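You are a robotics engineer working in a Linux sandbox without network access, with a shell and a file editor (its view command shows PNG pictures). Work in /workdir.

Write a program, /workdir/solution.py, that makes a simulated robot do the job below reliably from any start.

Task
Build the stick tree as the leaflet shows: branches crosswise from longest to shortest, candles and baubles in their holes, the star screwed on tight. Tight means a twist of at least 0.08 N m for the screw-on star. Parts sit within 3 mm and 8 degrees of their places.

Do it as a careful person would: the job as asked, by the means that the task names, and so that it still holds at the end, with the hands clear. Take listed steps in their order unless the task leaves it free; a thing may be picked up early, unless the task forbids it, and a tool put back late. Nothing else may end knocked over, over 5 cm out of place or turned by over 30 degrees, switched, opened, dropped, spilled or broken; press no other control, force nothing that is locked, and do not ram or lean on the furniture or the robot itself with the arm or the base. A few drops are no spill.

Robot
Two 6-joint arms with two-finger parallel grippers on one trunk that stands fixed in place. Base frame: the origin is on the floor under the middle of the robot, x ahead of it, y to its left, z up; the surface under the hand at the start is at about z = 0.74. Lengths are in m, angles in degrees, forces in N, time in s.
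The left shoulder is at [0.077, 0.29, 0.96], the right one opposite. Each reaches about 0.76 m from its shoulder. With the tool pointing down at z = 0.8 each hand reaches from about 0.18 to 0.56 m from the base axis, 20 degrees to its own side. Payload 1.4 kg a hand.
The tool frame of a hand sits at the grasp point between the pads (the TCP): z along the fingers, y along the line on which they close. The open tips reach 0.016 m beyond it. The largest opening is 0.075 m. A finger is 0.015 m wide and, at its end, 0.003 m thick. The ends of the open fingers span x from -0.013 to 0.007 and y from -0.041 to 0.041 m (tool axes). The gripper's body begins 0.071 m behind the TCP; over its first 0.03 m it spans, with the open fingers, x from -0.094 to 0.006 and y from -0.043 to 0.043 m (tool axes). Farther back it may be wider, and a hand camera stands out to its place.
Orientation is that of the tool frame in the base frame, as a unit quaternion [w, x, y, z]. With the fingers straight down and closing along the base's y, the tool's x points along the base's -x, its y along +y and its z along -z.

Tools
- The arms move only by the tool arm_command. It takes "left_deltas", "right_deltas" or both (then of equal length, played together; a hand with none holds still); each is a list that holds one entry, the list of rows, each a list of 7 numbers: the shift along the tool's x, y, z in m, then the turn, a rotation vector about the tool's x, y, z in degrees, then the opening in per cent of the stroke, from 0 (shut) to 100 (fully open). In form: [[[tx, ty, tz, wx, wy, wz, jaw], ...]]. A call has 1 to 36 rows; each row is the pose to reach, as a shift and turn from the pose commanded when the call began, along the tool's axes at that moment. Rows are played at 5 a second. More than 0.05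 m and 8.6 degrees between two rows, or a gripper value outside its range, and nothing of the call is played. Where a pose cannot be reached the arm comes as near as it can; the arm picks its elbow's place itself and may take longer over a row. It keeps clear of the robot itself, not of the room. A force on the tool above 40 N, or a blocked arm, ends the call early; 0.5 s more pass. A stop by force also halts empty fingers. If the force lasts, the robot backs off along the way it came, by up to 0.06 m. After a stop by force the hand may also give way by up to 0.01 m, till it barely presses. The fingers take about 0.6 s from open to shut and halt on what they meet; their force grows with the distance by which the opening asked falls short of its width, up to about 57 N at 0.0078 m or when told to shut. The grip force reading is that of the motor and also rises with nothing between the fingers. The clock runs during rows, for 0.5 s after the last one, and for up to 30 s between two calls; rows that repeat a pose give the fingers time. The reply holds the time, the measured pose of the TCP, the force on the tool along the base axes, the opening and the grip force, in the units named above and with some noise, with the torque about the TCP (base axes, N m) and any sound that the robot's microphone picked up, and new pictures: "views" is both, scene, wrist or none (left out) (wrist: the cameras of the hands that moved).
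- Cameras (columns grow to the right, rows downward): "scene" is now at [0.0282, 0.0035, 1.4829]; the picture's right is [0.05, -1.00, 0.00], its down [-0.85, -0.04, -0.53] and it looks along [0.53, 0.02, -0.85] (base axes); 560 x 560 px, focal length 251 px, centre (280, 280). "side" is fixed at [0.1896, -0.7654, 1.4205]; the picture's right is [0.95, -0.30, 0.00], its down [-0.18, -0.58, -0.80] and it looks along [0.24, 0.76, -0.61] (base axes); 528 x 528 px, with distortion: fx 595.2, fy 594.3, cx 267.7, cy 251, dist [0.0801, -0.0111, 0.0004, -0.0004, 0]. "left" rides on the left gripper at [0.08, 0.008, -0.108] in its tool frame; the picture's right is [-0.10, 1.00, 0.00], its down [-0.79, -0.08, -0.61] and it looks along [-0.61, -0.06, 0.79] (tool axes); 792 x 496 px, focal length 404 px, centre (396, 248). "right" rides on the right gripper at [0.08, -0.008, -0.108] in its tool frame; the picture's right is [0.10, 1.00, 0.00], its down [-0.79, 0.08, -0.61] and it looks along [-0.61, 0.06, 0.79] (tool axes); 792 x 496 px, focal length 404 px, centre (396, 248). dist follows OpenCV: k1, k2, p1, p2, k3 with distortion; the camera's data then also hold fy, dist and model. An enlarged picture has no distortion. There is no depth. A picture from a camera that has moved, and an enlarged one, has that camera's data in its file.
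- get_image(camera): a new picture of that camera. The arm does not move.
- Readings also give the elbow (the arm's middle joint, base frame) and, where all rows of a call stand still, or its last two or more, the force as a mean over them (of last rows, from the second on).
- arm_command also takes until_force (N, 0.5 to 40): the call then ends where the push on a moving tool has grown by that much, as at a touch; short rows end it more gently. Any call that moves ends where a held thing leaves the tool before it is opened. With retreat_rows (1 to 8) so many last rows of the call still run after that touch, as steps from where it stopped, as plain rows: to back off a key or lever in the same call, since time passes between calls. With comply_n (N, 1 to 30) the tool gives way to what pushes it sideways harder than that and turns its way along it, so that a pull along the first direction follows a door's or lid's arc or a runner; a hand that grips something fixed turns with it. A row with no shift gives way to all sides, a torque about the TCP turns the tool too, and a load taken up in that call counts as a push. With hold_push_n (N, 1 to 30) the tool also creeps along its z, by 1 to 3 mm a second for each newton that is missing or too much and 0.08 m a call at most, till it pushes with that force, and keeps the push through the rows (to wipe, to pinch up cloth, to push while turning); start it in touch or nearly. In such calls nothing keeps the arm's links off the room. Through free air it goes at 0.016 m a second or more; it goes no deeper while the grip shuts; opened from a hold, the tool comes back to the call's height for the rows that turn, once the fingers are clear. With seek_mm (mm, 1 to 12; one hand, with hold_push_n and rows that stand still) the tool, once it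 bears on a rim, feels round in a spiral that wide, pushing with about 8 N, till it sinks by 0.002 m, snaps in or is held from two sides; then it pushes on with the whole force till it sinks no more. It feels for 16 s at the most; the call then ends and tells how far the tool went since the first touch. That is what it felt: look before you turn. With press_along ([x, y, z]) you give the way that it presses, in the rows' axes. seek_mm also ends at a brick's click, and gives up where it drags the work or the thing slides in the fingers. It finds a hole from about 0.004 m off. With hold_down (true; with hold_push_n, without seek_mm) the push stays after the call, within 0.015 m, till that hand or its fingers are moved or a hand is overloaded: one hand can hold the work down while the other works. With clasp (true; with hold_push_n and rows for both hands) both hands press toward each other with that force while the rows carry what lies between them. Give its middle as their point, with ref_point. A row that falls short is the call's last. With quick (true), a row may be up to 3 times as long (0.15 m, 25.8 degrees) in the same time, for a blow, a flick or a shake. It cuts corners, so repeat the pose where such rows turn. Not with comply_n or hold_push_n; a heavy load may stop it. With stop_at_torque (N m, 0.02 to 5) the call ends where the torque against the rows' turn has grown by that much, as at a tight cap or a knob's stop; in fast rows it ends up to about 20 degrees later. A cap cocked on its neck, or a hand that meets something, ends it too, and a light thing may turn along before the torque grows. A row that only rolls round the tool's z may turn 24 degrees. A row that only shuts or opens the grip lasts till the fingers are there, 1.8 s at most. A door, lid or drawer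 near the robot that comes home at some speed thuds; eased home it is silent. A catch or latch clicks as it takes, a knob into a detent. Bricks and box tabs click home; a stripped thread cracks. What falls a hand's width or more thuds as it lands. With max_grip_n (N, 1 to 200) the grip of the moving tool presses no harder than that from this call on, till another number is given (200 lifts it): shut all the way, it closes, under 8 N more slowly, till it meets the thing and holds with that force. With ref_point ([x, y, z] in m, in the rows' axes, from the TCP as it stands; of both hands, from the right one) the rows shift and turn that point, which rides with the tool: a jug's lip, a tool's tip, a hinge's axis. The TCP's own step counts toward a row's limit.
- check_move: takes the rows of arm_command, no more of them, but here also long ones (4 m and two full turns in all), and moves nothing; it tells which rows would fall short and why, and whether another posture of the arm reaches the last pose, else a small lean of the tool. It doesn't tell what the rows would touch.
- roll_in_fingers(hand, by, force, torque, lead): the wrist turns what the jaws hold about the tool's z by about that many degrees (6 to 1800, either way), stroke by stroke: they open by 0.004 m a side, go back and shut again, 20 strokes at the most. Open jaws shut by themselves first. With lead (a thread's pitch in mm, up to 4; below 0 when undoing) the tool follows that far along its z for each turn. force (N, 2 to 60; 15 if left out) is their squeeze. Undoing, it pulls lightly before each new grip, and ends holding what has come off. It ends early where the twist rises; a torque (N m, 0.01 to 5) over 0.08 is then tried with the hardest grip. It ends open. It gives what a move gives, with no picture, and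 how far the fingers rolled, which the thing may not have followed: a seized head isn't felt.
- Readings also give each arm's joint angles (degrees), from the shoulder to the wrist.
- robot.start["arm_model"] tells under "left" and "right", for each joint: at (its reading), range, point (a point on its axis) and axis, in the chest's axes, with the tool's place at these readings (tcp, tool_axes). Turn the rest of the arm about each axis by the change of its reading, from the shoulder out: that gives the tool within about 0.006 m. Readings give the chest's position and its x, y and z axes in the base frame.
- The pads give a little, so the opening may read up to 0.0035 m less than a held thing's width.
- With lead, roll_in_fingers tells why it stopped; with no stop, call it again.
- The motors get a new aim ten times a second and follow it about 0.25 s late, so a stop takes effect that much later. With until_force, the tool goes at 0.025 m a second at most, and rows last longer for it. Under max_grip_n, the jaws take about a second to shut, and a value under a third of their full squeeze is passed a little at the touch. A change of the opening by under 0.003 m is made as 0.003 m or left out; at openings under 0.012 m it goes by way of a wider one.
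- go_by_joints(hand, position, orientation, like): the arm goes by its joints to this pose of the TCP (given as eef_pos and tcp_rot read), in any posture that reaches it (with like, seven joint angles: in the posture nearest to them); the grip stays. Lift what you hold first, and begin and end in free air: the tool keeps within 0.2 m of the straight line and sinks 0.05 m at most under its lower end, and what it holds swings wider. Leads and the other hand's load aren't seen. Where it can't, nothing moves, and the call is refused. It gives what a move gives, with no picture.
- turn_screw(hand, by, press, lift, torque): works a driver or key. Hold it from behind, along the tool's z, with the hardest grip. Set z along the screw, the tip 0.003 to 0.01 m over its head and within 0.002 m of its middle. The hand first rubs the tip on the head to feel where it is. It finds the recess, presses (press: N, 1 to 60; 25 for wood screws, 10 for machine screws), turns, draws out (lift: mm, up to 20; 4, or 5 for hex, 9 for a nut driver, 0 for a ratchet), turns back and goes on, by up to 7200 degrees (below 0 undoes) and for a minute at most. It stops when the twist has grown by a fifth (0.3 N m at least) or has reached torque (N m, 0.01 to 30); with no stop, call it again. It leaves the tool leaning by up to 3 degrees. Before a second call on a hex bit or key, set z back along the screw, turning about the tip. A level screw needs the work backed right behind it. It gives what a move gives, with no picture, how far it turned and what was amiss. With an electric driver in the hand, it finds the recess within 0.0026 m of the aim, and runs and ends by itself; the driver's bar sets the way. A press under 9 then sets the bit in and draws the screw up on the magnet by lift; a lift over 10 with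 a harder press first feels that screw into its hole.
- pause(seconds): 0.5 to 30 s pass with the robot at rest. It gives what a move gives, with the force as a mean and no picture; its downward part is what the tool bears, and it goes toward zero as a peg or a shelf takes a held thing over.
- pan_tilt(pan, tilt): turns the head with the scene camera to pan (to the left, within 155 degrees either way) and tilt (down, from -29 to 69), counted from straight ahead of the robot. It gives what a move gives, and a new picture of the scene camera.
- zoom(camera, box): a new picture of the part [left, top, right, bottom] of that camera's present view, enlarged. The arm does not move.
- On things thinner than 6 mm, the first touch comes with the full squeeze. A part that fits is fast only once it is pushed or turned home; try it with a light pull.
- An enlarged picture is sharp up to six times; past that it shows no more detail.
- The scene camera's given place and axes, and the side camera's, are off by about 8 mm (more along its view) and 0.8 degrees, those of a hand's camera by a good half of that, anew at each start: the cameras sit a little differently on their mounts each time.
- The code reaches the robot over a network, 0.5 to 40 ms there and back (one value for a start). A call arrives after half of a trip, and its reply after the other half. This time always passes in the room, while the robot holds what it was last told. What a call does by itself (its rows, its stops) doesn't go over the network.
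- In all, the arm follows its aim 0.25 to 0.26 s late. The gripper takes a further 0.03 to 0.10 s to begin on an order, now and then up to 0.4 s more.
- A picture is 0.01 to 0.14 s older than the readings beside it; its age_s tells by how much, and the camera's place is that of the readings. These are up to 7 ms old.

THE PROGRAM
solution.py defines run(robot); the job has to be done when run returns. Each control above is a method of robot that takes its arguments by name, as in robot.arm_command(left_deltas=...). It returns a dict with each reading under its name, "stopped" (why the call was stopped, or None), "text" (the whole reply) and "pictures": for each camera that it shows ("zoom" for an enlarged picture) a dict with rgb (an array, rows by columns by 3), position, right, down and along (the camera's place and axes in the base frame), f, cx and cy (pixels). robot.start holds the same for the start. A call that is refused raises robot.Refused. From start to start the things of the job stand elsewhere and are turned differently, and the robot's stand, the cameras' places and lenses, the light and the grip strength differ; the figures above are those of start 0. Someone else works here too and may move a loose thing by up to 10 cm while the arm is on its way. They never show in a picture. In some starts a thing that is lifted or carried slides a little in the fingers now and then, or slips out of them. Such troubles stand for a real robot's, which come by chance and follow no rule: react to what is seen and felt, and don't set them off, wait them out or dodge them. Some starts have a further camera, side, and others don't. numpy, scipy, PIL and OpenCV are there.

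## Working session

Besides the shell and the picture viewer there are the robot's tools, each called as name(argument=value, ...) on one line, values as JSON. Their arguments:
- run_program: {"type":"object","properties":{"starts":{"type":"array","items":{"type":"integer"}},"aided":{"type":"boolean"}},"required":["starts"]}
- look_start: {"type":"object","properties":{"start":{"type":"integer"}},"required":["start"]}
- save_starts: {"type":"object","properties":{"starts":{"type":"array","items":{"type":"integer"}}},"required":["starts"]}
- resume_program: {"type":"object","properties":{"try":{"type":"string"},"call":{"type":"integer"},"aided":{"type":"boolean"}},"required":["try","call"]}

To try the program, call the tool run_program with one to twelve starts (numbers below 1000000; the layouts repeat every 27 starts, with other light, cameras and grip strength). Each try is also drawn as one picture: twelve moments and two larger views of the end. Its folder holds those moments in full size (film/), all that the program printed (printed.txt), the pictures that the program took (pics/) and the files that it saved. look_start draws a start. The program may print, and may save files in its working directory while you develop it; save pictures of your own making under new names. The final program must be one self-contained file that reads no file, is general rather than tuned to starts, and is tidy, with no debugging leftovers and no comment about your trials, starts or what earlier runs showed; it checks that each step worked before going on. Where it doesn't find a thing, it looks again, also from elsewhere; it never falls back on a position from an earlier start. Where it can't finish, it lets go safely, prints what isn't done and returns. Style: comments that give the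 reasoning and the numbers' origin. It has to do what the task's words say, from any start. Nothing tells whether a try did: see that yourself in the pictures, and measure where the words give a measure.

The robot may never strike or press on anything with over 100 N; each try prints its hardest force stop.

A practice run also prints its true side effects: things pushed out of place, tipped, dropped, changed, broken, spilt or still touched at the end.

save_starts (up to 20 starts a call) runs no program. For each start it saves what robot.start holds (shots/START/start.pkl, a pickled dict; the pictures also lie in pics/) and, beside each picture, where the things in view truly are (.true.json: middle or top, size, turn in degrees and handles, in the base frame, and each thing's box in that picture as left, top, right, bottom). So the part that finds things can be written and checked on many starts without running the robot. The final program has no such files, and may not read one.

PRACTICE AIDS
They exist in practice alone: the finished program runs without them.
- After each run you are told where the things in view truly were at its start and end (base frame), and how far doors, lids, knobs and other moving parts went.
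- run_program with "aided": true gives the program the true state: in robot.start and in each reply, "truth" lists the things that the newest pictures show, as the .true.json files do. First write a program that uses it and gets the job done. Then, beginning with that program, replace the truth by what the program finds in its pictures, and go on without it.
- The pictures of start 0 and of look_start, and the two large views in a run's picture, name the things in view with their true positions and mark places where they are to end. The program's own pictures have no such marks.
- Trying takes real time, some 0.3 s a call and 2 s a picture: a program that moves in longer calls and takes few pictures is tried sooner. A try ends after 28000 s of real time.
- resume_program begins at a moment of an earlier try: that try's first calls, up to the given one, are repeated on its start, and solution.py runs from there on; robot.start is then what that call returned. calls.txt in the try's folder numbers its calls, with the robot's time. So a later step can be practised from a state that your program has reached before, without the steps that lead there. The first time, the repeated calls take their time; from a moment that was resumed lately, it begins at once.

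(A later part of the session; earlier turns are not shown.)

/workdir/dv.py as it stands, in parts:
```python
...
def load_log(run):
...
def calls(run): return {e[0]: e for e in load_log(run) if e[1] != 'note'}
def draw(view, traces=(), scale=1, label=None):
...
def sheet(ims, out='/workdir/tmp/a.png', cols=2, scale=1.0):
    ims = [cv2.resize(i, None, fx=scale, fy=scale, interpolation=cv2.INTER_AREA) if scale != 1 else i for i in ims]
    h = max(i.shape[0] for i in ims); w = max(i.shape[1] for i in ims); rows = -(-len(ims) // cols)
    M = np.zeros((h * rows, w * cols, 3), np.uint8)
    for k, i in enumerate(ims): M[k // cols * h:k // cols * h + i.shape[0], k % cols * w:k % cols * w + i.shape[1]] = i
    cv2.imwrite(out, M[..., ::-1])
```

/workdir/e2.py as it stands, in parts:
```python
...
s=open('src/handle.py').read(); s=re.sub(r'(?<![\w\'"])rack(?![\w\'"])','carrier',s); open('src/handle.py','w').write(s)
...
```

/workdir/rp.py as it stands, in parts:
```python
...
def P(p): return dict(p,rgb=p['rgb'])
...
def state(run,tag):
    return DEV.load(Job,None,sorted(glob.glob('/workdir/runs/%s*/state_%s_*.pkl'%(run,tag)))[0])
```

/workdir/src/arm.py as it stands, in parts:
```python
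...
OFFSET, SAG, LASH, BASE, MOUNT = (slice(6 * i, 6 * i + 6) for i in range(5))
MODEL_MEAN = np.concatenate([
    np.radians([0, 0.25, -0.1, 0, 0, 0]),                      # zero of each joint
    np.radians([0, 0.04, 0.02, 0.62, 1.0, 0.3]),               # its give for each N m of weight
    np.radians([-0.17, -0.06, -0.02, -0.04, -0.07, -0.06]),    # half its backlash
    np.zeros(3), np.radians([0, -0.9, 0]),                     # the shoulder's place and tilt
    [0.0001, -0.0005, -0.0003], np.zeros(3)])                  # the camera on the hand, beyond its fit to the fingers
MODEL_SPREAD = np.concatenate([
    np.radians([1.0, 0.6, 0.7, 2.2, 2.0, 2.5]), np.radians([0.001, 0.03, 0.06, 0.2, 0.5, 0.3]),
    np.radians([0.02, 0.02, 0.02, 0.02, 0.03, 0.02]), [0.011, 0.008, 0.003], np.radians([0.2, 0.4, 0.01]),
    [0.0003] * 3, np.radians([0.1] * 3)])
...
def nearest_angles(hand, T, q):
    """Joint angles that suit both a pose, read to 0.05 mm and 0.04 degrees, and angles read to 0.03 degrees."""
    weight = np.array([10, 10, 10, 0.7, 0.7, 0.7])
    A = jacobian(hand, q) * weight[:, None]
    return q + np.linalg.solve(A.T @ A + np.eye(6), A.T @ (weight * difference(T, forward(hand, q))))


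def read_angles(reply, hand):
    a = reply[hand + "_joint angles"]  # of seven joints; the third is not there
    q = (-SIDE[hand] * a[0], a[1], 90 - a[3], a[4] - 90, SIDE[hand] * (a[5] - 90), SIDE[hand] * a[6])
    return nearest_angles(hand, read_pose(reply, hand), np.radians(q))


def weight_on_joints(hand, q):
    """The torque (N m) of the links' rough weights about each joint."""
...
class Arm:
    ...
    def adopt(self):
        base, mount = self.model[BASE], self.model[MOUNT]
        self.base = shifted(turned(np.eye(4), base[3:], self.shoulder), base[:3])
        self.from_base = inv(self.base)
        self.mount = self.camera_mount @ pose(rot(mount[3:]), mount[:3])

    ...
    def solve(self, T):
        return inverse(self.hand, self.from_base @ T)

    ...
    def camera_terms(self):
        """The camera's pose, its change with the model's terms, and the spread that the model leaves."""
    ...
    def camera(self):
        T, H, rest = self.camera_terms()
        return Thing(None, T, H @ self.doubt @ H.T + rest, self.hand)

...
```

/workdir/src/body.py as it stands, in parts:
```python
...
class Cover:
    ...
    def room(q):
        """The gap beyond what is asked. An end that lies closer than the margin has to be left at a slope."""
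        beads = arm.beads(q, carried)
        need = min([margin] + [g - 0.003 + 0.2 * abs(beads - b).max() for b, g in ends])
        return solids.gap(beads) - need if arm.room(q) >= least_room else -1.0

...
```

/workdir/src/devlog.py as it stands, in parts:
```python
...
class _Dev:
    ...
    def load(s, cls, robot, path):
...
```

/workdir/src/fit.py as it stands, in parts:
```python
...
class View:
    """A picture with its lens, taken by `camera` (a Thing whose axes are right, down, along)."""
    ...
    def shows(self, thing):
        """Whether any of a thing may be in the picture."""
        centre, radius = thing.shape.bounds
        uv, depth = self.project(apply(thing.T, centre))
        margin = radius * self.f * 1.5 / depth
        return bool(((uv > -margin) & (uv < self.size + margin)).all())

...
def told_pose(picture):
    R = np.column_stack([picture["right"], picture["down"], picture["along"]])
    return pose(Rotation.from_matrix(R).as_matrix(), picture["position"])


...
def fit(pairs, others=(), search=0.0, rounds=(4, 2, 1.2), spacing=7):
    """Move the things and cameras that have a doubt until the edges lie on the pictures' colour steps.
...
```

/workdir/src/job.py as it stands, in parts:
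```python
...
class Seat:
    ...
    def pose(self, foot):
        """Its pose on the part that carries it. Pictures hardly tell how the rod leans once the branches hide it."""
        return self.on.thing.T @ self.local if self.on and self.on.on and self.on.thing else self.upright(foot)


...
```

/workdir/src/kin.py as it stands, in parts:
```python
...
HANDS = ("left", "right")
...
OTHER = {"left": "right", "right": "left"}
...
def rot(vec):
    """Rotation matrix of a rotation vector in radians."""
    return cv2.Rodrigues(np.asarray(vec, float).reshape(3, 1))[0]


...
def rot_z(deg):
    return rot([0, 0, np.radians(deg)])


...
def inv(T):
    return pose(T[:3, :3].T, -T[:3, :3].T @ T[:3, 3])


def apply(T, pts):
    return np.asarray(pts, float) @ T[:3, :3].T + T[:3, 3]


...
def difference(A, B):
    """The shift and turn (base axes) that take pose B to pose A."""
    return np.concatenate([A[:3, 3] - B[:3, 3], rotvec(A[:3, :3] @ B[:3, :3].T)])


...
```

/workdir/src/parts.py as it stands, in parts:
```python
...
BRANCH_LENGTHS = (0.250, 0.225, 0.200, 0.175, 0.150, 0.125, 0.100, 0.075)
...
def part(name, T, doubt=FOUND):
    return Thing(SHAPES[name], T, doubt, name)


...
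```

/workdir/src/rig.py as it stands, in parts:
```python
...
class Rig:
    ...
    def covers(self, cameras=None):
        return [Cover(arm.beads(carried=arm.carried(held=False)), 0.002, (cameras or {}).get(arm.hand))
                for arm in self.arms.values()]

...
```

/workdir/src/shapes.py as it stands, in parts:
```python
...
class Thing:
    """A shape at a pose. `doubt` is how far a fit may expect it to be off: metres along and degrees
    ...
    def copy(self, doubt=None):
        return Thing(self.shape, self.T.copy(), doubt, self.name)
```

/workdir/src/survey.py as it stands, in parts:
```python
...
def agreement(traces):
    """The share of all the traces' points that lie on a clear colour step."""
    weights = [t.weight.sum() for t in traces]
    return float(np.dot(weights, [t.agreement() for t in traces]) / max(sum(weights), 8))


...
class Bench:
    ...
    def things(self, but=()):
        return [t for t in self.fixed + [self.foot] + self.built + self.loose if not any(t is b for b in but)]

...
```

```bash
cd /workdir && cat > dl.sh <<'E'
awk -F'[][]' -v a=$2 -v b=$3 '$2>=a && $2<=b' runs/$1/dev.txt | grep -v -E "survey|saved${4:+|$4}" | cut -c1-${5:-130}
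E
sh dl.sh 025_start2 343 363 travel; echo; sh dl.sh 025_start2 634 641 travel; echo; sh dl.sh 025_start18 586 640 travel
```

```text
[343]    settle [ 1.   0.6 -0. ] back 
[343] at grip [ 1.   0.6 -0. ] opening 0.029 asked 0.028999999999999998
[344] gripped 0.0115 0.013
[346]    held candle 0.81 -40 [-0.4 -0.3  1.4  4.2  3.3 -6.2]
[346] lifted 0.80 47 grip off [-1.3 -0.3  2.9  4.   7.9 -7. ]
[348]    held candle 0.90 None [  0.3   0.   -1.1   1.  -16.3  -1.1]
[348] carried candle score 0.94 slid 0.0014 0.6 cost 4.4 play 0.0006
[351]    held candle 0.73 -40 [  0.4   0.1  -1.2  -2.7 -35.7   1.9]
[351] line up candle score 0.69 70 on 0.77 109 [ -0.31  -0.39 -28.87] [2.8 0.1 0.2]
[352]    settle [ -3.7   4.8 -10.5] back [0.8 0.5 0.9]
[353]    settle [ -0.4   5.  -15.7] back 
[355]    held candle 0.61 -40 [-0.2  0.1  0.5  0.6  3.4 -1.7]
[355] line up candle score 0.60 73 on 0.80 125 [ -1.44   0.64 -17.38] [2.6 0.4 0.2]
[356]    settle [ -3.4   3.5 -15.8] back [0.8 0.4 0.9]
[357]    settle [ -1.    3.4 -17.3] back 
[359]    held candle 0.62 -40 [ 0.7  0.2 -1.1 -2.2 -8.2  0. ]
[359] line up candle score 0.56 74 on 0.84 123 [ -0.96   1.24 -17.92] [ 3.2  0.6 -0.2]
[360]    settle [ -3.    1.  -17.9] back [0.8 0.4 0.8]
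[361]    settle [ -1.2   2.7 -17.9] back 
[363]    held candle 0.58 -40 [ 0.3  0.1 -0.6 -1.1 -1.4 -0.9]
[363] line up candle score 0.45 79 on 0.78 125 [ -1.38   0.2  -19.17] [ 4.8  1.4 -0.2]
[363] TROUBLE the candle or the branch 2 is not where it should be

[634] gripped 0.0115 0.013
[636]    held candle 0.86 None [-0.1 -0.6  0.7  7.5  2.1 -6.6]
[636] lifted 0.92 41 grip off [-0.7 -0.7  1.3  8.7 -4.7 -8. ]
[638]    held candle 0.83 None [ 0.8  0.2 -1.9 -0.4 -8.8  1.5]
[638] carried candle score 0.80 slid 0.0028 0.6 cost 1.0 play 0.008
[641]    held candle 0.85 None [-0.8  0.   2.4 -1.3 16.8  2.6]
[641] line up candle score 0.82 74 on 0.49 102 [  0.6   -2.15 -28.34] [-0.3 -2.4  0.6]
[641] TROUBLE the candle or the branch 2 is not where it should be

[586] gripped 0.0172 0.019
[588]    held bauble 0.86 None [ 0.1  0.5  0.4 -5.6  0.2  6.7]
[588] lifted 0.85 25 grip off [ 1.2  0.5  0.1 -9.9 -1.6 11.8]
[590]    held bauble 0.77 -40 [ 0.2  0.1 -0.2 -0.2  9.6  0.8]
[590] carried bauble score 0.80 slid 0.0006 0.9 cost 1.6 play 0.008
[593]    held bauble 0.79 -40 [ 1.1  0.1 -1.8  0.4 73.7  1.2]
[593] line up bauble score 0.80 34 on 1.00 115 [  2.22   0.59 -27.1 ] [-0.6 -5.1 -0.5]
[594]    settle [ 0.7 -0.2  1.1] back [-0.6  0.5  2.1]
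[595]    settle [1.  0.5 0.9] back 
[596]    settle [-0.4  1.4 -1.4] back 
[597]    settle [-1.   1.  -0.8] back 
[599]    held bauble 0.68 -40 [ -0.1   0.1   0.   -0.3 -11.3   1.1]
[599] line up bauble score 0.68 35 on 0.98 123 [-1.75  1.19 -1.72] [0.3 1.1 0. ]
[599]    settle [-1.8  1.2 -1.7] back [-0.6  0.5  2.1]
[600]    settle [ 0.3 -0.8 -0.7] back 
[601]    settle [-0.6  0.4 -3.4] back 
[602]    settle [ 0.8 -0.4 -1.7] back 
[604]    held bauble 0.70 -40 [ -0.5   0.    0.2  -1.1 -14.1   2.3]
[604] line up bauble score 0.74 32 on 0.96 122 [ 0.25 -0.07 -1.98] [-0.1  1.2 -0.2]
[604]    settle [ 0.2 -0.1 -2. ] back [-0.6  0.5  2.1]
[605]    settle [-0.1 -0.2 -0.7] back 
[607]    held bauble 0.71 -40 [ 0.1 -0.  -0.5  0.3 61.6  1.1]
[607] line up bauble score 0.66 32 on 0.96 122 [ 0.13 -0.03 -1.1 ] [ 0.4 -2.8  0.2]
[608]    settle [ 0.6 -0.3  2.2] back [-0.6  0.5  2.1]
[609]    settle [0.4 0.  2.3] back 
[610]    settle [ 1.  -1.2  1.7] back 
[611]    settle [-0.1 -0.8  0.1] back 
[613]    held bauble 0.70 -40 [  0.1   0.    0.1   2.  -23.4  -1.9]
[613] line up bauble score 0.73 35 on 0.98 122 [-0.64 -0.18 -0.07] [ 0.   2.2 -0.2]
[614]    settle [-0.9 -1.9 -0.9] back [-0.6  0.5  2.1]
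[615]    settle [-0.8 -0.2  0.2] back 
[616]    settle [-0.5 -0.2  1.6] back 
[617]    settle [-0.7  1.  -0.4] back 
[619]    held bauble 0.65 -40 [ -0.1   0.   -0.3  -0.9 -12.    1.6]
[619] line up bauble score 0.69 32 on 0.98 122 [-1.03  1.02 -1.28] [0.4 1.  0.2]
[619]    settle [-1.   1.  -1.3] back [-0.6  0.5  2.1]
[620]    settle [ 0.7  0.3 -1.8] back 
[621]    settle [ 0.2 -0.8  1.8] back 
[622]    settle [ 0.3 -0.5  0.2] back 
[624]    held bauble 0.67 -40 [-0.1 -0.   0.1 -2.9  3.6  4. ]
[624] line up bauble score 0.67 32 on 0.98 123 [-0.16 -0.08 -0.24] [ 0.1 -0.2  0.1]
[627]    held bauble 0.50 -40 [-0.1 -0.   0.   0.2  1.5 -0.4]
[627] tip [ 0.2 -0.3  4.3] scores 0.33 0.99 carrier [-1.  7.] -1.5147147295851797
[630]    held bauble 0.73 -40 [  0.2  -0.    0.1  -0.2 -12.2   1. ]
[630] line up bauble score 0.74 32 on 0.98 123 [-1.8   1.67 -2.63] [ 0.5  1.6 -1.4]
[631]    settle [0.  0.7 0.6] back [0.1 0.7 1.3]
[632]    settle [ 0.3 -0.2  1.9] back 
[633]    settle [-0.6 -0.5  0.8] back 
[634]    settle [ 0.5 -0.7 -0.3] back 
[636]    held bauble 0.68 -40 [-0.1 -0.   0.  -2.9  0.5  4. ]
[636] line up bauble score 0.71 32 on 0.98 122 [-0.11 -0.08 -1.19] [-0.1 -0.  -0.1]
[639]    held bauble 0.61 -40 [ 0.1 -0.  -0.2  1.8 -0.9 -2. ]
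[639] tip [ 0.2 -0.2  7. ] scores 0.44 0.96 carrier [-1. 10.] -0.7403427643503083
```

```bash
cd /workdir && export OMP_NUM_THREADS=1; python lk.py 025_start2 0.85 2 351 355 641
```

```text
(no output)
```

View /workdir/tmp/a.png

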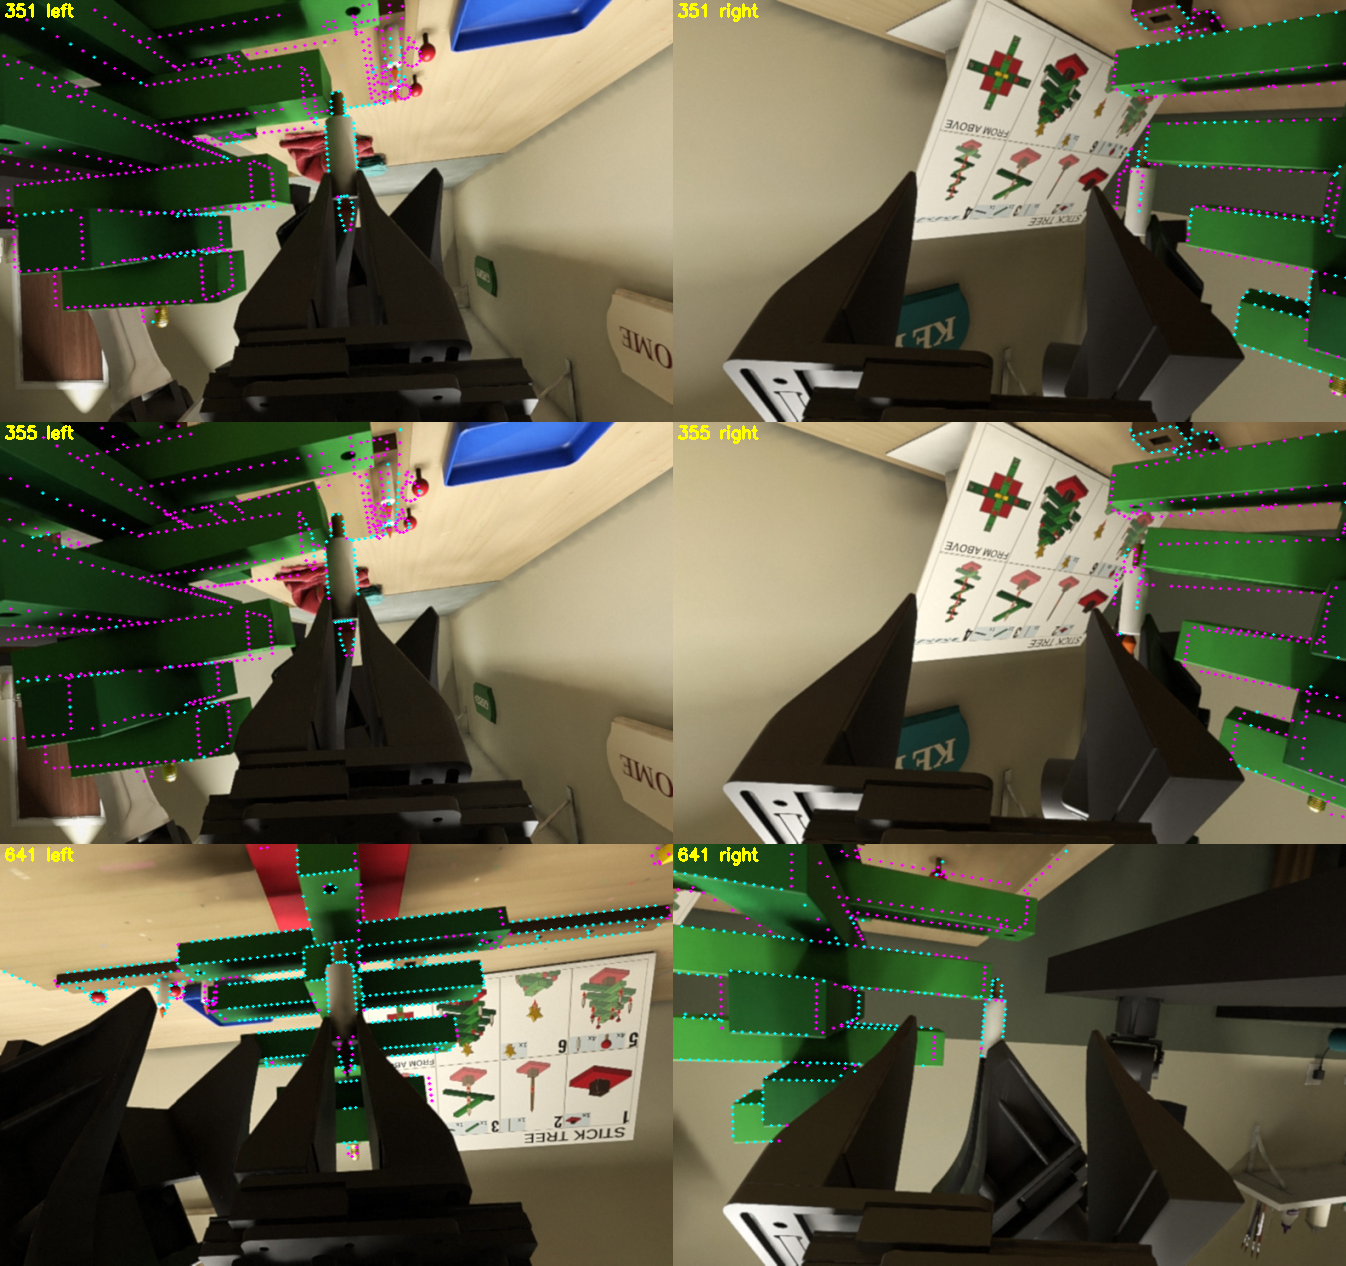

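```bash
cd /workdir && export OMP_NUM_THREADS=1; cat rp.py dv.py; ls runs/025_start2/; cat > t70.py <<'E'
from rp import *
for run in ('025_start0','025_start18','025_start2','025_start9'):
    L=load_log(run); out=[]
    for e in L:
        if e[1]=='note' and e[2]['tag']=='look':
            for name,pts,T in e[2]['views']:
                if len(pts): out.append((e[0],name[0],pts[:,2].mean(),len(pts)))
    a=np.array([o[2] for o in out]); print(run,len(a),np.percentile(a,[1,5,10,25,50,75]).round(2),' '.join('%d%s:%.2f'%o[:3] for o in out if o[2]<0.6)[:900])
E
python t70.py
```

```text
"""replay helpers: a fake robot that answers picture calls from a log"""
from dv import *
import types
load_src('head','kin','shapes','fit','parts','body','survey','eye','arm','rig','plan','scout','handle','job','devlog',g=globals())
DEV.out=sys.stdout
def P(p): return dict(p,rgb=p['rgb'])
def zooms(L,n):
    Z=[]
    for e in [x for x in L if x[0]<=n and x[1]!='note'][::-1]:
        if e[1]=='zoom': Z.insert(0,P(e[3]['pictures']['zoom']))
        elif Z: break
    return stitched(Z)
def state(run,tag):
    return DEV.load(Job,None,sorted(glob.glob('/workdir/runs/%s*/state_%s_*.pkl'%(run,tag)))[0])
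"""dev helpers"""
import pickle, glob, json, os, sys
def load_src(*names, g=None):
    for n in names: exec(compile(open('/workdir/src/%s.py' % n).read(), n + '.py', 'exec'), g)
import numpy as np, cv2
np.set_printoptions(precision=4, suppress=True, linewidth=170)
class Pic(dict):
    def __missing__(s, k):
        if k == 'rgb':
            return cv2.imdecode(np.frombuffer(s['jpg'], np.uint8), 1)
        raise KeyError(k)
def load_log(run):
    d = run if os.path.isdir(run) else sorted(glob.glob('/workdir/runs/%s*' % run))[0]
    out = []
    for name in sorted(glob.glob(d + '/log*.pkl')):
        f = open(name, 'rb')
        while True:
            try: e = pickle.load(f)
            except Exception: break
            if e[3].get('pictures'): e[3]['pictures'] = {c: Pic(p) for c, p in e[3]['pictures'].items()}
            out.append(e)
    return out
def calls(run): return {e[0]: e for e in load_log(run) if e[1] != 'note'}
def draw(view, traces=(), scale=1, label=None):
    im = cv2.resize(view.rgb, None, fx=scale, fy=scale, interpolation=cv2.INTER_CUBIC).copy()
    for t in traces:
        if t.view is not view or not t.n: continue
        miss = t.misfit()[0]; uv = view.project(t.local @ t.thing.T[:3, :3].T + t.thing.T[:3, 3])[0]
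        for p, m, w in zip(uv, miss, t.trust):
            c = (0, 255, 255) if (w > 0.2 and abs(m) < 1.5) else (255, 0, 255)
            cv2.circle(im, tuple(int(v) for v in np.rint(((p + 0.5) * scale - 0.5) * 16)), 18, c, -1, cv2.LINE_AA, 4)
    if label: cv2.putText(im, str(label), (4, 16), 0, 0.55, (255, 255, 0), 2)
    return im
def sheet(ims, out='/workdir/tmp/a.png', cols=2, scale=1.0):
    ims = [cv2.resize(i, None, fx=scale, fy=scale, interpolation=cv2.INTER_AREA) if scale != 1 else i for i in ims]
    h = max(i.shape[0] for i in ims); w = max(i.shape[1] for i in ims); rows = -(-len(ims) // cols)
    M = np.zeros((h * rows, w * cols, 3), np.uint8)
    for k, i in enumerate(ims): M[k // cols * h:k // cols * h + i.shape[0], k % cols * w:k % cols * w + i.shape[1]] = i
    cv2.imwrite(out, M[..., ::-1])
calls.txt
dev.txt
film
film.png
log00.pkl
log01.pkl
pics
printed.txt
solution.py
state_awake_44.pkl
state_n10_625.pkl
state_n11_744.pkl
state_n12_783.pkl
state_n13_827.pkl
state_n1_92.pkl
state_n2_124.pkl
state_n3_156.pkl
state_n4_188.pkl
state_n5_219.pkl
state_n6_248.pkl
state_n7_277.pkl
state_n8_306.pkl
state_n9_335.pkl
025_start0 531 [0.79 0.84 0.87 0.89 0.93 0.96] 560l:0.31
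025_start18 481 [0.8  0.85 0.87 0.9  0.93 0.95] 
025_start2 393 [0.17 0.21 0.56 0.83 0.9  0.94] 348l:0.18 351l:0.19 351r:0.39 355l:0.18 355r:0.17 359l:0.16 359r:0.17 363l:0.15 363r:0.19 366l:0.18 399l:0.43 402l:0.47 402r:0.48 406l:0.20 406r:0.22 410l:0.21 410r:0.23 414l:0.21 414r:0.21 418l:0.18 418r:0.21 422l:0.17 422r:0.18 426l:0.18 426r:0.19 431l:0.14 431r:0.19 434l:0.52 434r:0.60 440l:0.26 440r:0.46 446l:0.23 446r:0.56 450l:0.38 509l:0.38 512l:0.49 641r:0.56 838l:0.54 882l:0.56 909l:0.52 933l:0.59 956l:0.45 979l:0.41 1010l:0.53
025_start9 122 [0.   0.06 0.34 0.54 0.82 0.94] 12l:0.43 14l:0.09 16l:0.59 20l:0.54 24l:0.47 49r:0.00 52l:0.00 62r:0.05 86l:0.38 91l:0.55 97l:0.53 101l:0.47 107l:0.48 111l:0.49 117l:0.51 124l:0.43 168l:0.50 186l:0.15 189r:0.10 201l:0.54 209l:0.56 211l:0.28 219l:0.58 235l:0.39 238r:0.33 256l:0.48 259r:0.00 265l:0.50 275l:0.58 311r:0.59 314l:0.41 320l:0.13 338l:0.35 341r:0.00 355l:0.03 361l:0.40 364r:0.60 367l:0.00
```

```bash
cd /workdir && export OMP_NUM_THREADS=1; cat > t71.py <<'E'
from rp import *
import time
def at(job,C,n,hand):
    a=job.arms[hand]; k=max(i for i in C if i<n and hand+'_eef_pos' in C[i][3]); a.read=read_angles(C[k][3],hand); a.opening=C[k][3][hand+'_gripper_width']; a.lash*=0
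    k=max(i for i in C if i<=n and hand in (C[i][3].get('pictures') or {}))
    return P(C[k][3]['pictures'][hand])
if __name__=='__main__':
    job=state('025_start2','n9'); C=calls('025_start2'); ims=[]
    for h in HANDS: print(h,np.degrees(job.arms[h].model[:18]).reshape(3,6).round(2),job.arms[h].model[18:].reshape(2,6)*1000, np.degrees(np.sqrt(np.diag(job.arms[h].doubt))[:12]).round(2))
    for n,h in ((346,'left'),(348,'left'),(351,'right')):
        at(job,C,n,OTHER[h]); p=at(job,C,n,h); a=job.arms[h]; cam=a.camera(); T0=cam.T; print(n,np.degrees(a.q).round(),'sig',(np.sqrt(np.diag(cam.doubt))*1000).round(1))
        best=None; rng=np.random.default_rng(0)
        for k in range(8):
            c=Thing(None,T0@pose(rot(rng.normal(size=3)*0.02*(k>0))),(0.01,2)); v=View(p,c); th=[t.copy() for t in job.bench.things() if v.shows(t)]
            tr=fit([(v,t) for t in th],job.covers({h:c}),0.015,(6,4,3,2,1.2)); s=agreement(tr)
            if best is None or s>best[0]: best=s,c.T,draw(v,tr,0.55,n)
        print('  ',best[0],(difference(best[1],T0)*1000).round(1)); ims.append(best[2])
        J=a.camera_terms()[1][:,:6]; print('   as joints',np.degrees(np.linalg.solve(J,difference(best[1],T0))).round(2), 'weights',weight_on_joints(h,a.q))
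    sheet(ims,cols=3)
E
python t71.py
```

```text
left [[ 1.14 -0.03 -0.09  4.66 -2.45  0.25]
 [ 0.    0.04  0.01  0.24  1.41  0.29]
 [-0.19 -0.13 -0.04 -0.04 -0.07 -0.05]] [[14.4273 -6.6643 -4.3989 -1.7398 -9.6681  0.004 ]
 [ 0.0815 -0.9268 -0.7654 -3.9244 -0.5086 -0.4515]] [0.02 0.08 0.08 0.04 0.02 0.08 0.   0.   0.01 0.04 0.14 0.3 ]
right [[ 0.12  0.75  0.27  0.62  1.61 -3.01]
 [ 0.    0.03  0.03  0.44  1.01  0.3 ]
 [-0.16 -0.08 -0.01 -0.05 -0.08 -0.06]] [[  2.0907 -14.704   -0.0529  -3.3848 -14.9878   0.001 ]
 [  0.1288  -0.2496  -0.6725  -3.2405  -0.04    -0.1497]] [0.03 0.1  0.08 0.04 0.02 0.09 0.   0.01 0.01 0.04 0.12 0.3 ]
346 [  -6.   27.  -28. -105.    8.    7.] sig [0.2 0.3 0.2 1.  1.  1.1]
   0.777212560835964 [ -1.2  -1.2  -3.6   3.4 -13.7   6.7]
   as joints [-0.24 -0.02 -1.16 -1.87  0.65  0.21] weights [ 0.      9.0795 -5.0301  1.0211 -0.0397 -0.    ]
348 [-16.  55.  49. -19. -48. -73.] sig [0.2 0.4 0.2 0.9 1.2 0.9]
   0.7546559134148992 [-10.9  -9.5   1.6   3.3   2.7 -14.9]
   as joints [-1.43 -3.93 -7.02 -3.47  0.26  0.79] weights [ 0.     12.8656 -5.625   0.2796  0.3     0.0002]
351 [ 23.  31.  -9. -98.  19.  11.] sig [0.2 0.3 0.2 0.8 1.1 1.1]
   0.786921381337252 [ 3.2 -1.8  0.4 -0.9 -0.5  5.1]
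   as joints [-0.35  0.38  0.75  0.5   0.51  0.42] weights [ 0.     10.5466 -5.9465  1.1291 -0.0762  0.0005]
```

```bash
cd /workdir && export OMP_NUM_THREADS=1; cat > t72.py <<'E'
from dv import *
C=calls(sys.argv[1])
for n in range(int(sys.argv[2]),int(sys.argv[3])+1):
    r=C[n][3]; T=r.get('truth')
    if T:
        T=T if isinstance(T,list) else T.get('things',T)
        if isinstance(T,dict): T=[t for v in T.values() for t in (v['things'] if isinstance(v,dict) else v)]
        b={round(t['size'][0]*1000):t for t in T if 'branch' in t['name']}
        print(n,C[n][2].get('camera'),[(k,np.round(np.array(b[k]['centre'])*1000).astype(int).tolist(),b[k]['yaw'],b[k]['tilt']) for k in (225,75) if k in b])
    elif C[n][1]=='arm_command':
        h='left' if 'left_deltas' in C[n][2] else 'right'; print(n,h,r[h+'_ft_force'],r[h+'_joint angles'],r['text'][-0:0])
E
python t72.py 025_start2 334 366
```

```text
334 right [(225, [449, 50, 839], 180.0, 0), (75, [449, 49, 959], 180.0, 0)]
335 scene [(225, [449, 50, 839], 180.0, 0), (75, [449, 49, 959], 180.0, 0)]
336 None [(225, [449, 50, 839], 180.0, 0), (75, [449, 49, 959], 180.0, 0)]
337 None [(225, [449, 50, 839], 180.0, 0), (75, [449, 49, 959], 180.0, 0)]
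338 left [(225, [449, 50, 839], 180.0, 0), (75, [449, 49, 959], 180.0, 0)]
339 None [(225, [449, 50, 839], 180.0, 0), (75, [449, 49, 959], 180.0, 0)]
340 left [(225, [449, 50, 839], 180.0, 0), (75, [449, 49, 959], 180.0, 0)]
341 None [(225, [449, 50, 839], 180.0, 0), (75, [449, 49, 959], 180.0, 0)]
342 None [(225, [449, 50, 839], 180.0, 0), (75, [449, 49, 959], 180.0, 0)]
343 None [(225, [449, 50, 839], 180.0, 0), (75, [449, 49, 959], 180.0, 0)]
344 None [(225, [449, 50, 839], 180.0, 0), (75, [449, 49, 959], 180.0, 0)]
345 None [(225, [449, 50, 839], 180.0, 0), (75, [449, 49, 959], 180.0, 0)]
346 left [(225, [449, 50, 839], 180.0, 0), (75, [449, 49, 959], 180.0, 0)]
347 None [(225, [449, 50, 839], 180.0, 0), (75, [449, 49, 959], 179.0, 0)]
348 left [(225, [449, 50, 839], 180.0, 0), (75, [449, 49, 959], 179.0, 0)]
349 None [(225, [449, 50, 839], 180.0, 0), (75, [448, 49, 959], 179.0, 0)]
350 left [(225, [449, 50, 839], 180.0, 0), (75, [448, 49, 959], 179.0, 0)]
351 right [(225, [449, 50, 839], 180.0, 0), (75, [448, 49, 959], 179.0, 0)]
352 None [(225, [453, 50, 840], 179.0, 3), (75, [460, 48, 963], 178.0, 5)]
353 None [(225, [451, 50, 839], 179.0, 2), (75, [455, 48, 961], 179.0, 4)]
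354 left [(225, [451, 50, 839], 179.0, 2), (75, [455, 47, 961], 179.0, 4)]
355 right [(225, [451, 50, 839], 179.0, 2), (75, [455, 47, 961], 179.0, 4)]
356 None [(225, [452, 49, 840], 178.0, 2), (75, [458, 47, 962], 178.0, 5)]
357 None [(225, [451, 49, 839], 179.0, 1), (75, [455, 46, 961], 179.0, 4)]
358 left [(225, [451, 49, 839], 179.0, 1), (75, [455, 46, 961], 179.0, 4)]
359 right [(225, [451, 49, 839], 179.0, 1), (75, [455, 46, 961], 179.0, 4)]
360 None [(225, [451, 49, 839], 178.0, 1), (75, [455, 46, 961], 178.0, 4)]
361 None [(225, [451, 49, 839], 178.0, 1), (75, [455, 46, 961], 178.0, 4)]
362 left [(225, [451, 49, 839], 178.0, 1), (75, [455, 46, 961], 178.0, 4)]
363 right [(225, [451, 49, 839], 178.0, 1), (75, [455, 46, 961], 178.0, 4)]
364 None [(225, [451, 49, 839], 178.0, 1), (75, [456, 46, 961], 179.0, 4)]
365 None [(225, [451, 49, 839], 179.0, 1), (75, [456, 46, 961], 179.0, 4)]
366 left [(225, [451, 49, 839], 179.0, 1), (75, [456, 46, 961], 179.0, 4)]
```

View /workdir/tmp/a.png

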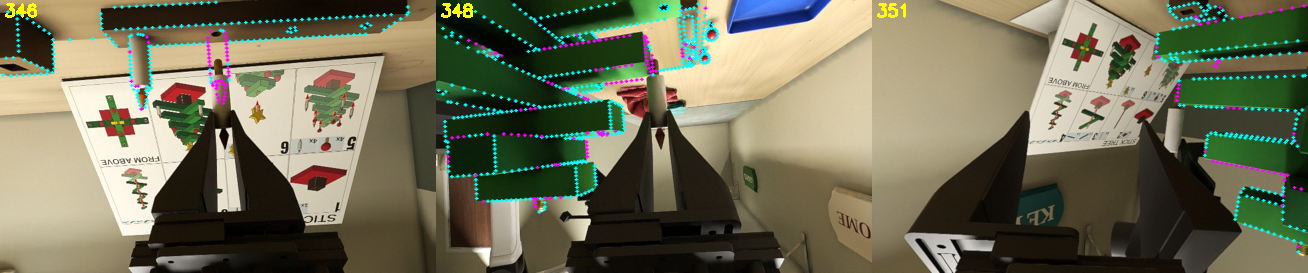

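```bash
cd /workdir && export OMP_NUM_THREADS=1; cat > t73.py <<'E'
"""clean camera poses against the true scene"""
from rp import *
import time
run=sys.argv[1]; L=load_log(run); job=state(run,'awake'); b=job.bench
def tl(r):
    T=r.get('truth') or []
    if isinstance(T,dict): T=T.get('things') or [t for v in T.values() for t in (v['things'] if isinstance(v,dict) else v)]
    return T
rod=[t for t in tl(L[0][3]) if 'rod' in t['name']][0]
M=b.frame@inv(pose(None,np.array([*rod['centre'][:2],0.749])-[0.125,0.075,0]))
br={}; pics={}; out=[]; lastq={h:np.zeros(6) for h in HANDS}; lag={h:None for h in HANDS}; going={h:np.zeros(6) for h in HANDS}
for e in L:
    if e[1]!='note':
        for t in tl(e[3]):
            if 'branch' in t['name']: br[int(np.argmin(abs(np.array(BRANCH_LENGTHS)-t['size'][0])))]=t
        for h in HANDS:
            if h+'_eef_pos' in e[3]: job.arms[h].read=read_angles(e[3],h); job.arms[h].opening=max(0,e[3][h+'_gripper_width'])
        pics.update(e[3].get('pictures') or {})
    elif e[2]['tag']=='lag':
        h=e[2]['hand']; lag[h]=e[2]; going[h]=np.where(e[2]['going']!=0,e[2]['going'],going[h])
    elif e[2]['tag']=='look':
        for name,pts,T in e[2]['views']:
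            if name not in HANDS: continue
            a=job.arms[name]
            if abs(a.read-lastq[name]).max()<0.12: continue
            lastq[name]=a.read.copy(); p=P(pics[name]); a.read=nearest_angles(name,told_pose(p)@inv(a.told_mount),a.read)
            foot=[t for t in e[2]['things'] if t[0]=='foot']
            best=None; rng=np.random.default_rng(0)
            for k in range(5):
                th=[t for t in b.fixed]+[part('foot',foot[0][1] if foot else b.frame,((.001,.001,.0001),(.02,.02,1)))]
                th+=[part('branch %d'%(i+1),M@pose(rot_z(t['yaw']),t['centre']),((.0004,.0004,.0003),(.4,.4,.4))) for i,t in br.items() if t['tilt']<1.5]
                c=Thing(None,T@pose(rot(rng.normal(size=3)*0.02*(k>1))),(0.01,2)); v=View(p,c)
                tr=fit([(v,t) for t in th if v.shows(t)],th+job.covers({name:c})+b.room[1:],0.002 if k==0 else 0.015,(3,2,1.2) if k==0 else (6,4,3,2,1.2)); s=agreement(tr)
                if best is None or s>best[0]: best=s,c.T,c.covariance,sum(t.n for t in tr)
                if s>0.8: break
            out.append(dict(n=e[0],hand=name,read=a.read.copy(),lash=going[name].copy(),held=lag[name] and lag[name]['held'],score=best[0],T=best[1],cov=best[2],pts=best[3],used=T))
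pickle.dump(out,open('tmp/cams_%s.pkl'%run,'wb')); print(run,len(out),np.percentile([o['score'] for o in out],[5,25,50]))
E
(python t73.py 025_start2; python t73.py 025_start9) & (python t73.py 025_start0; python t73.py 025_start18); wait
```

```text
025_start0 165 [0.7716 0.8717 0.9181]
025_start2 170 [0.7688 0.8499 0.8904]
025_start9 93 [0.     0.8651 0.9193]
025_start18 142 [0.7819 0.8565 0.9009]
```

```bash
cd /workdir && export OMP_NUM_THREADS=1; cat > t74.py <<'E'
from rp import *
from scipy.optimize import least_squares
def data(run,h): return [o for o in pickle.load(open('tmp/cams_%s.pkl'%run,'rb')) if o['hand']==h and o['score']>0.78 and o['pts']>150]
def batch(run,h,mount=(0.0003,0.1),gain=1e-6,sine=1e-6,show=False):
    a=state(run,'awake').arms[h]; D=data(run,h); sp=MODEL_SPREAD.copy(); sp[MOUNT]=[mount[0]]*3+[np.radians(mount[1])]*3
    sp=np.r_[sp,[gain]*6,[sine]*12]; mean=np.r_[MODEL_MEAN,np.zeros(18)]; x=np.r_[a.model,np.zeros(18)]
    for it in range(6):
        a.model=x[:30]; a.adopt(); A=np.diag(1/sp**2); g=(mean-x)/sp**2; R=[]; chi=[]
        for o in D:
            q=o['read']; X=np.hstack([np.diag(q),np.diag(np.sin(2*q)),np.diag(np.cos(2*q))]); a.read=q+X@x[30:]; a.lash=o['lash']; T,H,rest=a.camera_terms(); H=np.hstack([H,H[:,:6]@X])
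            r=difference(o['T'],T); W=np.linalg.inv(o['cov']+rest); c=r@W@r; w=1/(1+c/20) if it else 1
            A+=w*H.T@W@H; g+=w*H.T@W@r; chi.append(c); R.append(apply(o['T']@inv(a.mount),(0,0,0))-apply(T@inv(a.mount),(0,0,0)))
        x=x+np.linalg.solve(A,g)
    chi=np.array(chi); print(run[4:],h,len(D),'chi',np.percentile(chi,[50,90,100]).round(1),'off',np.degrees(x[:6]).round(1),'sag',np.degrees(x[7:11]).round(2),'mount',(x[24:30]*1000).round(1),'gain',x[30:36].round(3) if gain>1e-5 else '','sine' if sine>1e-5 else '',np.degrees(x[36:]).round(1) if sine>1e-5 else '')
    if show:
        for i in np.argsort(-chi)[:show]: print('    ',D[i]['n'],chi[i].round(),(R[i]*1000).round(1),np.degrees(D[i]['read']).round(),D[i]['held'],'%.2f'%D[i]['score'])
if __name__=='__main__':
  for run in ('025_start2','025_start9','025_start0','025_start18'):
    for h in HANDS:
        batch(run,h,show=3*(run[-2:]=='t2')); batch(run,h,(0.005,1)); batch(run,h,(0.005,1),0.02)
E
python t74.py
```

```text
start2 left 69 chi [  13.2  163.5 2765. ] off [ 1.2 -0.2  0.4  4.9 -2.4  0.2] sag [0.03 0.08 0.22 1.11] mount [ 0.2 -0.4 -0.9 -4.4 -0.9 -1.3] gain   
     450 2765.0 [-16.5 -10.5  -0.7] [-19.  57.  59. -18. -43. -73.] candle 0.92
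     348 1767.0 [-12.6  -9.1  -0.2] [-17.  55.  49. -24. -46. -73.] candle 0.89
     399 1352.0 [-11.2  -8.4  -0.5] [-18.  54.  47. -26. -45. -73.] candle 0.84
start2 left 69 chi [  12.8  167.6 2777.4] off [ 1.2 -0.2  0.4  4.9 -2.4  0.1] sag [0.03 0.08 0.21 1.09] mount [ 0.   0.1 -1.1 -4.5  0.1 -2.7] gain   
start2 left 69 chi [  11.2  146.8 2753.8] off [ 1.2 -0.1  0.2  4.8 -2.4  0.2] sag [-0.01  0.06  0.06  0.84] mount [ 0.3 -0.3 -1.1 -4.5 -1.4 -0.7] gain [ 0.001  0.004 -0.004 -0.004 -0.001  0.   ]  
start2 right 64 chi [   8.4   18.1 1433.2] off [ 0.1  0.6  0.2  0.7  1.7 -3. ] sag [0.03 0.02 0.45 0.89] mount [ 0.1 -0.7 -0.8 -5.2  0.2 -0. ] gain   
     959 1433.0 [-2.9 -0.8 -0.5] [ 10.  61.  44. -18.  -1. 113.] None 0.80
     1036 24.0 [-0.8  0.8  0.1] [ 11.  48.   5. -37.  59. 102.] None 0.83
     875 23.0 [ 0.7 -0.4 -1.2] [ 11.  60.  44. -18.  -1. 113.] None 0.80
start2 right 64 chi [   8.8   17.8 1444.2] off [ 0.1  0.5  0.2  0.7  1.7 -3.8] sag [0.03 0.02 0.46 0.91] mount [ -1.6  -0.8  -0.8  -5.4   8.3 -10.6] gain   
start2 right 64 chi [   8.    15.  1533.2] off [-0.   0.2 -0.1  0.7  1.6 -3.4] sag [0.02 0.03 0.55 1.39] mount [-0.8 -0.7 -0.7 -5.3  4.4 -4.7] gain [0.004 0.004 0.001 0.002 0.004 0.001]  
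start9 left 24 chi [ 3.7 11.6 20.4] off [ 0.3  0.4 -0.5 -1.  -2.3 -0.2] sag [0.04 0.01 0.29 0.85] mount [ 0.  -0.6 -0.5 -1.9 -1.9 -1.1] gain   
start9 left 24 chi [ 3.9 11.2 20.2] off [ 0.3  0.4 -0.5 -1.  -2.2 -0.1] sag [0.04 0.   0.3  0.85] mount [ 0.3 -0.7 -0.5 -2.2 -3.1 -0.1] gain   
start9 left 24 chi [ 3.8 14.2 20.2] off [ 0.4  0.3 -0.7 -1.1 -2.2 -0.2] sag [0.03 0.   0.41 1.11] mount [-0.  -0.7 -0.6 -2.  -1.7 -1.9] gain [ 0.002  0.001 -0.001  0.002  0.002 -0.   ]  
start9 right 50 chi [ 6.  19.  64.2] off [-0.6  0.5  0.4  0.   1.2  2.7] sag [0.03 0.02 0.09 0.55] mount [  0.6  -1.    2.4  -6.8 -17.3 -15.7] gain   
start9 right 50 chi [ 3.9 10.7 38.5] off [-0.6  0.4  0.3 -0.   1.3  2.5] sag [0.03 0.02 0.35 1.07] mount [  0.3  -3.    4.8  -7.7 -15.9 -19.5] gain   
start9 right 50 chi [ 3.9  9.3 35.2] off [-0.7  0.1  0.1 -0.1  1.3  2.6] sag [ 0.05 -0.01  0.36  1.27] mount [  0.4  -2.9   4.7  -7.6 -16.7 -18.6] gain [ 0.002 -0.003 -0.001 -0.     0.002 -0.   ]  
start0 left 73 chi [  7.1  31.5 626.3] off [-0.7  0.5 -0.2  2.2  1.1  0.1] sag [0.04 0.01 0.41 0.95] mount [-0.1 -0.4 -0.6 -2.1 -1.9 -0.2] gain   
start0 left 73 chi [  6.8  32.1 629.3] off [-0.7  0.5 -0.2  2.2  1.1  1.2] sag [0.04 0.01 0.4  0.93] mount [  2.2  -0.4  -0.7  -2.1 -13.   14.1] gain   
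start0 left 73 chi [  6.8  31.2 603.5] off [-0.6  0.5 -0.4  2.2  1.1  0.5] sag [0.02 0.01 0.56 1.08] mount [ 0.7 -0.4 -0.7 -2.2 -6.   4.6] gain [ 0.001  0.003 -0.     0.003  0.001 -0.   ]  
start0 right 50 chi [  4.1  11.9 312.7] off [ 0.4  0.1 -0.4 -2.6 -1.3 -1.9] sag [ 0.04 -0.    0.39  0.95] mount [ 0.2 -0.6 -0.6 -0.4 -0.1 -0.3] gain   
start0 right 50 chi [  4.1  11.9 313.4] off [ 0.4  0.1 -0.4 -2.6 -1.3 -1.8] sag [ 0.04 -0.    0.39  0.94] mount [ 0.4 -0.6 -0.6 -0.4 -1.   0.7] gain   
start0 right 50 chi [  3.9  11.5 316.1] off [ 0.4  0.2 -0.5 -2.6 -1.3 -1.6] sag [ 0.03 -0.    0.48  1.12] mount [ 0.7 -0.6 -0.6 -0.2 -2.8  3.1] gain [ 0.     0.002  0.001  0.002  0.002 -0.   ]  
start18 left 61 chi [  5.3  14.8 139.5] off [-0.2  0.1  0.1 -2.6  0.5  2.1] sag [0.04 0.01 0.29 1.03] mount [-0.1 -1.  -1.1 -1.8 -0.9  0.2] gain   
start18 left 61 chi [  5.1  14.5 129.6] off [-0.2  0.1  0.1 -2.6  0.5  1.6] sag [0.04 0.01 0.29 0.99] mount [-1.2 -1.4 -1.2 -1.8  4.  -5.7] gain   
start18 left 61 chi [  5.1  13.6 109.3] off [-0.1 -0.1  0.  -2.8  0.5  1.9] sag [0.04 0.02 0.22 0.64] mount [-0.7 -1.7 -1.3  0.2  1.4 -2.2] gain [ 0.001  0.001 -0.    -0.001  0.    -0.001]  
start18 right 58 chi [  6.1  26.9 461.9] off [ 0.1  0.1  0.2  2.6 -0.8  0.5] sag [0.04 0.02 0.41 0.88] mount [ 0.3 -0.2 -0.4 -2.6  0.9 -0.2] gain   
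start18 right 58 chi [  6.2  26.8 459.1] off [ 0.1  0.1  0.2  2.6 -0.8  0.6] sag [0.04 0.02 0.41 0.88] mount [ 0.7 -0.  -0.4 -2.7 -1.   2.2] gain   
start18 right 58 chi [  6.3  26.6 441.5] off [ 0.1  0.2  0.2  2.5 -0.8  0.5] sag [0.02 0.02 0.37 0.88] mount [ 0.3 -0.  -0.5 -2.4  0.7  0.1] gain [-0.001  0.001 -0.001 -0.001  0.    -0.001]  
```

```bash
cd /workdir && export OMP_NUM_THREADS=1; python - <<'E'
from t74 import *
batch('025_start2','left',show=16)
batch('025_start0','left',show=7)
batch('025_start0','right',show=3)
batch('025_start18','right',show=5)
batch('025_start18','left',show=3)
E
```

```text
start2 left 69 chi [  13.2  163.5 2765. ] off [ 1.2 -0.2  0.4  4.9 -2.4  0.2] sag [0.03 0.08 0.22 1.11] mount [ 0.2 -0.4 -0.9 -4.4 -0.9 -1.3] gain   
     450 2765.0 [-16.5 -10.5  -0.7] [-19.  57.  59. -18. -43. -73.] candle 0.92
     348 1767.0 [-12.6  -9.1  -0.2] [-17.  55.  49. -24. -46. -73.] candle 0.89
     399 1352.0 [-11.2  -8.4  -0.5] [-18.  54.  47. -26. -45. -73.] candle 0.84
     569 755.0 [-8.3 -4.6 -0.5] [-21.  53.  44. -32. -33. -61.] candle 0.88
     509 494.0 [-6.6 -4.3 -0.3] [-21.  49.  42. -32. -34. -58.] candle 0.83
     24 281.0 [-6.7 -3.2 -0.7] [-47.  62.  57.  -9.  32.  91.] None 0.89
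     844 269.0 [-4.9 -3.8  0.2] [ 11.  55.  29. -36.   0. -19.] None 0.99
     524 137.0 [-3.5 -1.6 -0.7] [-21.  49.  36. -38. -34. -59.] candle 0.88
     178 56.0 [ 1.2  2.4 -0. ] [-19.  22.  14. -28. -38. -67.] branch 3 0.86
     739 44.0 [-1.6 -1.2 -0.3] [-51.   3. -35. -75.  26.  32.] candle 0.85
     191 40.0 [-0.1 -1.1  0.6] [   7.   52.   24.  -24.  -24. -110.] None 0.89
     383 40.0 [-0.8 -1.6 -0.8] [  -4.   22.  -33. -110.    1.   -2.] None 0.91
     485 40.0 [-0.9 -2.2 -0.5] [  -3.   22.  -31. -108.   -1.   -3.] None 0.87
     160 32.0 [0.3 2.3 0.4] [-50.  46.   6. -80. -24. -32.] None 0.98
     744 30.0 [-0.9  0.8  0.3] [-54.  -3. -32. -66.  28.  35.] None 0.89
     500 29.0 [-1.2  0.6 -1. ] [ -5.  27. -19. -89.   2.   0.] None 0.89
start0 left 73 chi [  7.1  31.5 626.3] off [-0.7  0.5 -0.2  2.2  1.1  0.1] sag [0.04 0.01 0.41 0.95] mount [-0.1 -0.4 -0.6 -2.1 -1.9 -0.2] gain   
     560 626.0 [-7.2 -2.5 -3.6] [-24.  57.  70. -12. -27.  31.] bauble 0.90
     46 47.0 [2.2 0.1 0.2] [-40.  65.  42. -40.  37.  66.] None 0.88
     678 45.0 [-2.1  1.3  1.6] [-16.  35.  -9. -44.   5. -90.] None 0.86
     566 42.0 [-1.3  0.1 -0.7] [ -8.  38.  -8. -85. -12.  47.] bauble 0.98
     121 41.0 [-1.  -1.9 -0.2] [-24.  30.  28. -21. -33. -60.] branch 1 0.86
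     589 39.0 [-0.9 -0.6  0.1] [  -7.   36.  -17. -102.  -16.   39.] bauble 0.99
     411 34.0 [-0.   0.1  1.3] [-55.  13. -22. -66.  27.  43.] candle 0.87
start0 right 50 chi [  4.1  11.9 312.7] off [ 0.4  0.1 -0.4 -2.6 -1.3 -1.9] sag [ 0.04 -0.    0.39  0.95] mount [ 0.2 -0.6 -0.6 -0.4 -0.1 -0.3] gain   
     1165 313.0 [1.2 1.4 1.4] [ 20.  17.  -7. -57.  40.  44.] bauble 0.83
     781 16.0 [ 0.6  0.2 -0.4] [ 26.  42.  40. -29.  16. -42.] bauble 0.94
     894 15.0 [-0.1  0.9  0.9] [ 48.  47.  42. -28.  -6.  45.] bauble 0.85
start18 right 58 chi [  6.1  26.9 461.9] off [ 0.1  0.1  0.2  2.6 -0.8  0.5] sag [0.04 0.02 0.41 0.88] mount [ 0.3 -0.2 -0.4 -2.6  0.9 -0.2] gain   
     402 462.0 [-4.  -3.1 -1.2] [ 11.  64.  62. -26.  56.  64.] None 0.87
     369 82.0 [-1.6 -1.8 -1.2] [ 13.  60.  55. -35.  54.  58.] candle 0.90
     561 65.0 [-0.4 -0.  -2.4] [ 18.  50.  47. -31.  21. -40.] bauble 0.93
     106 42.0 [-1.6 -1.3 -0.8] [ 41.  74.  53. -62.  37.  36.] branch 1 0.88
     555 31.0 [-0.8 -1.2 -0.9] [ 19.  51.  56. -24.  21. -40.] bauble 0.92
start18 left 61 chi [  5.3  14.8 139.5] off [-0.2  0.1  0.1 -2.6  0.5  2.1] sag [0.04 0.01 0.29 1.03] mount [-0.1 -1.  -1.1 -1.8 -0.9  0.2] gain   
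     197 139.0 [ 2.1  1.3 -1.3] [  5.  70.  52. -10. -42. -99.] None 0.87
     244 116.0 [ 4.9  1.6 -2.4] [-22.  51.  58. -14. -47. -60.] branch 5 0.80
     875 28.0 [-2.2  0.9  1. ] [-18.  57.  28. -65.   1.   1.] bauble 0.97
```

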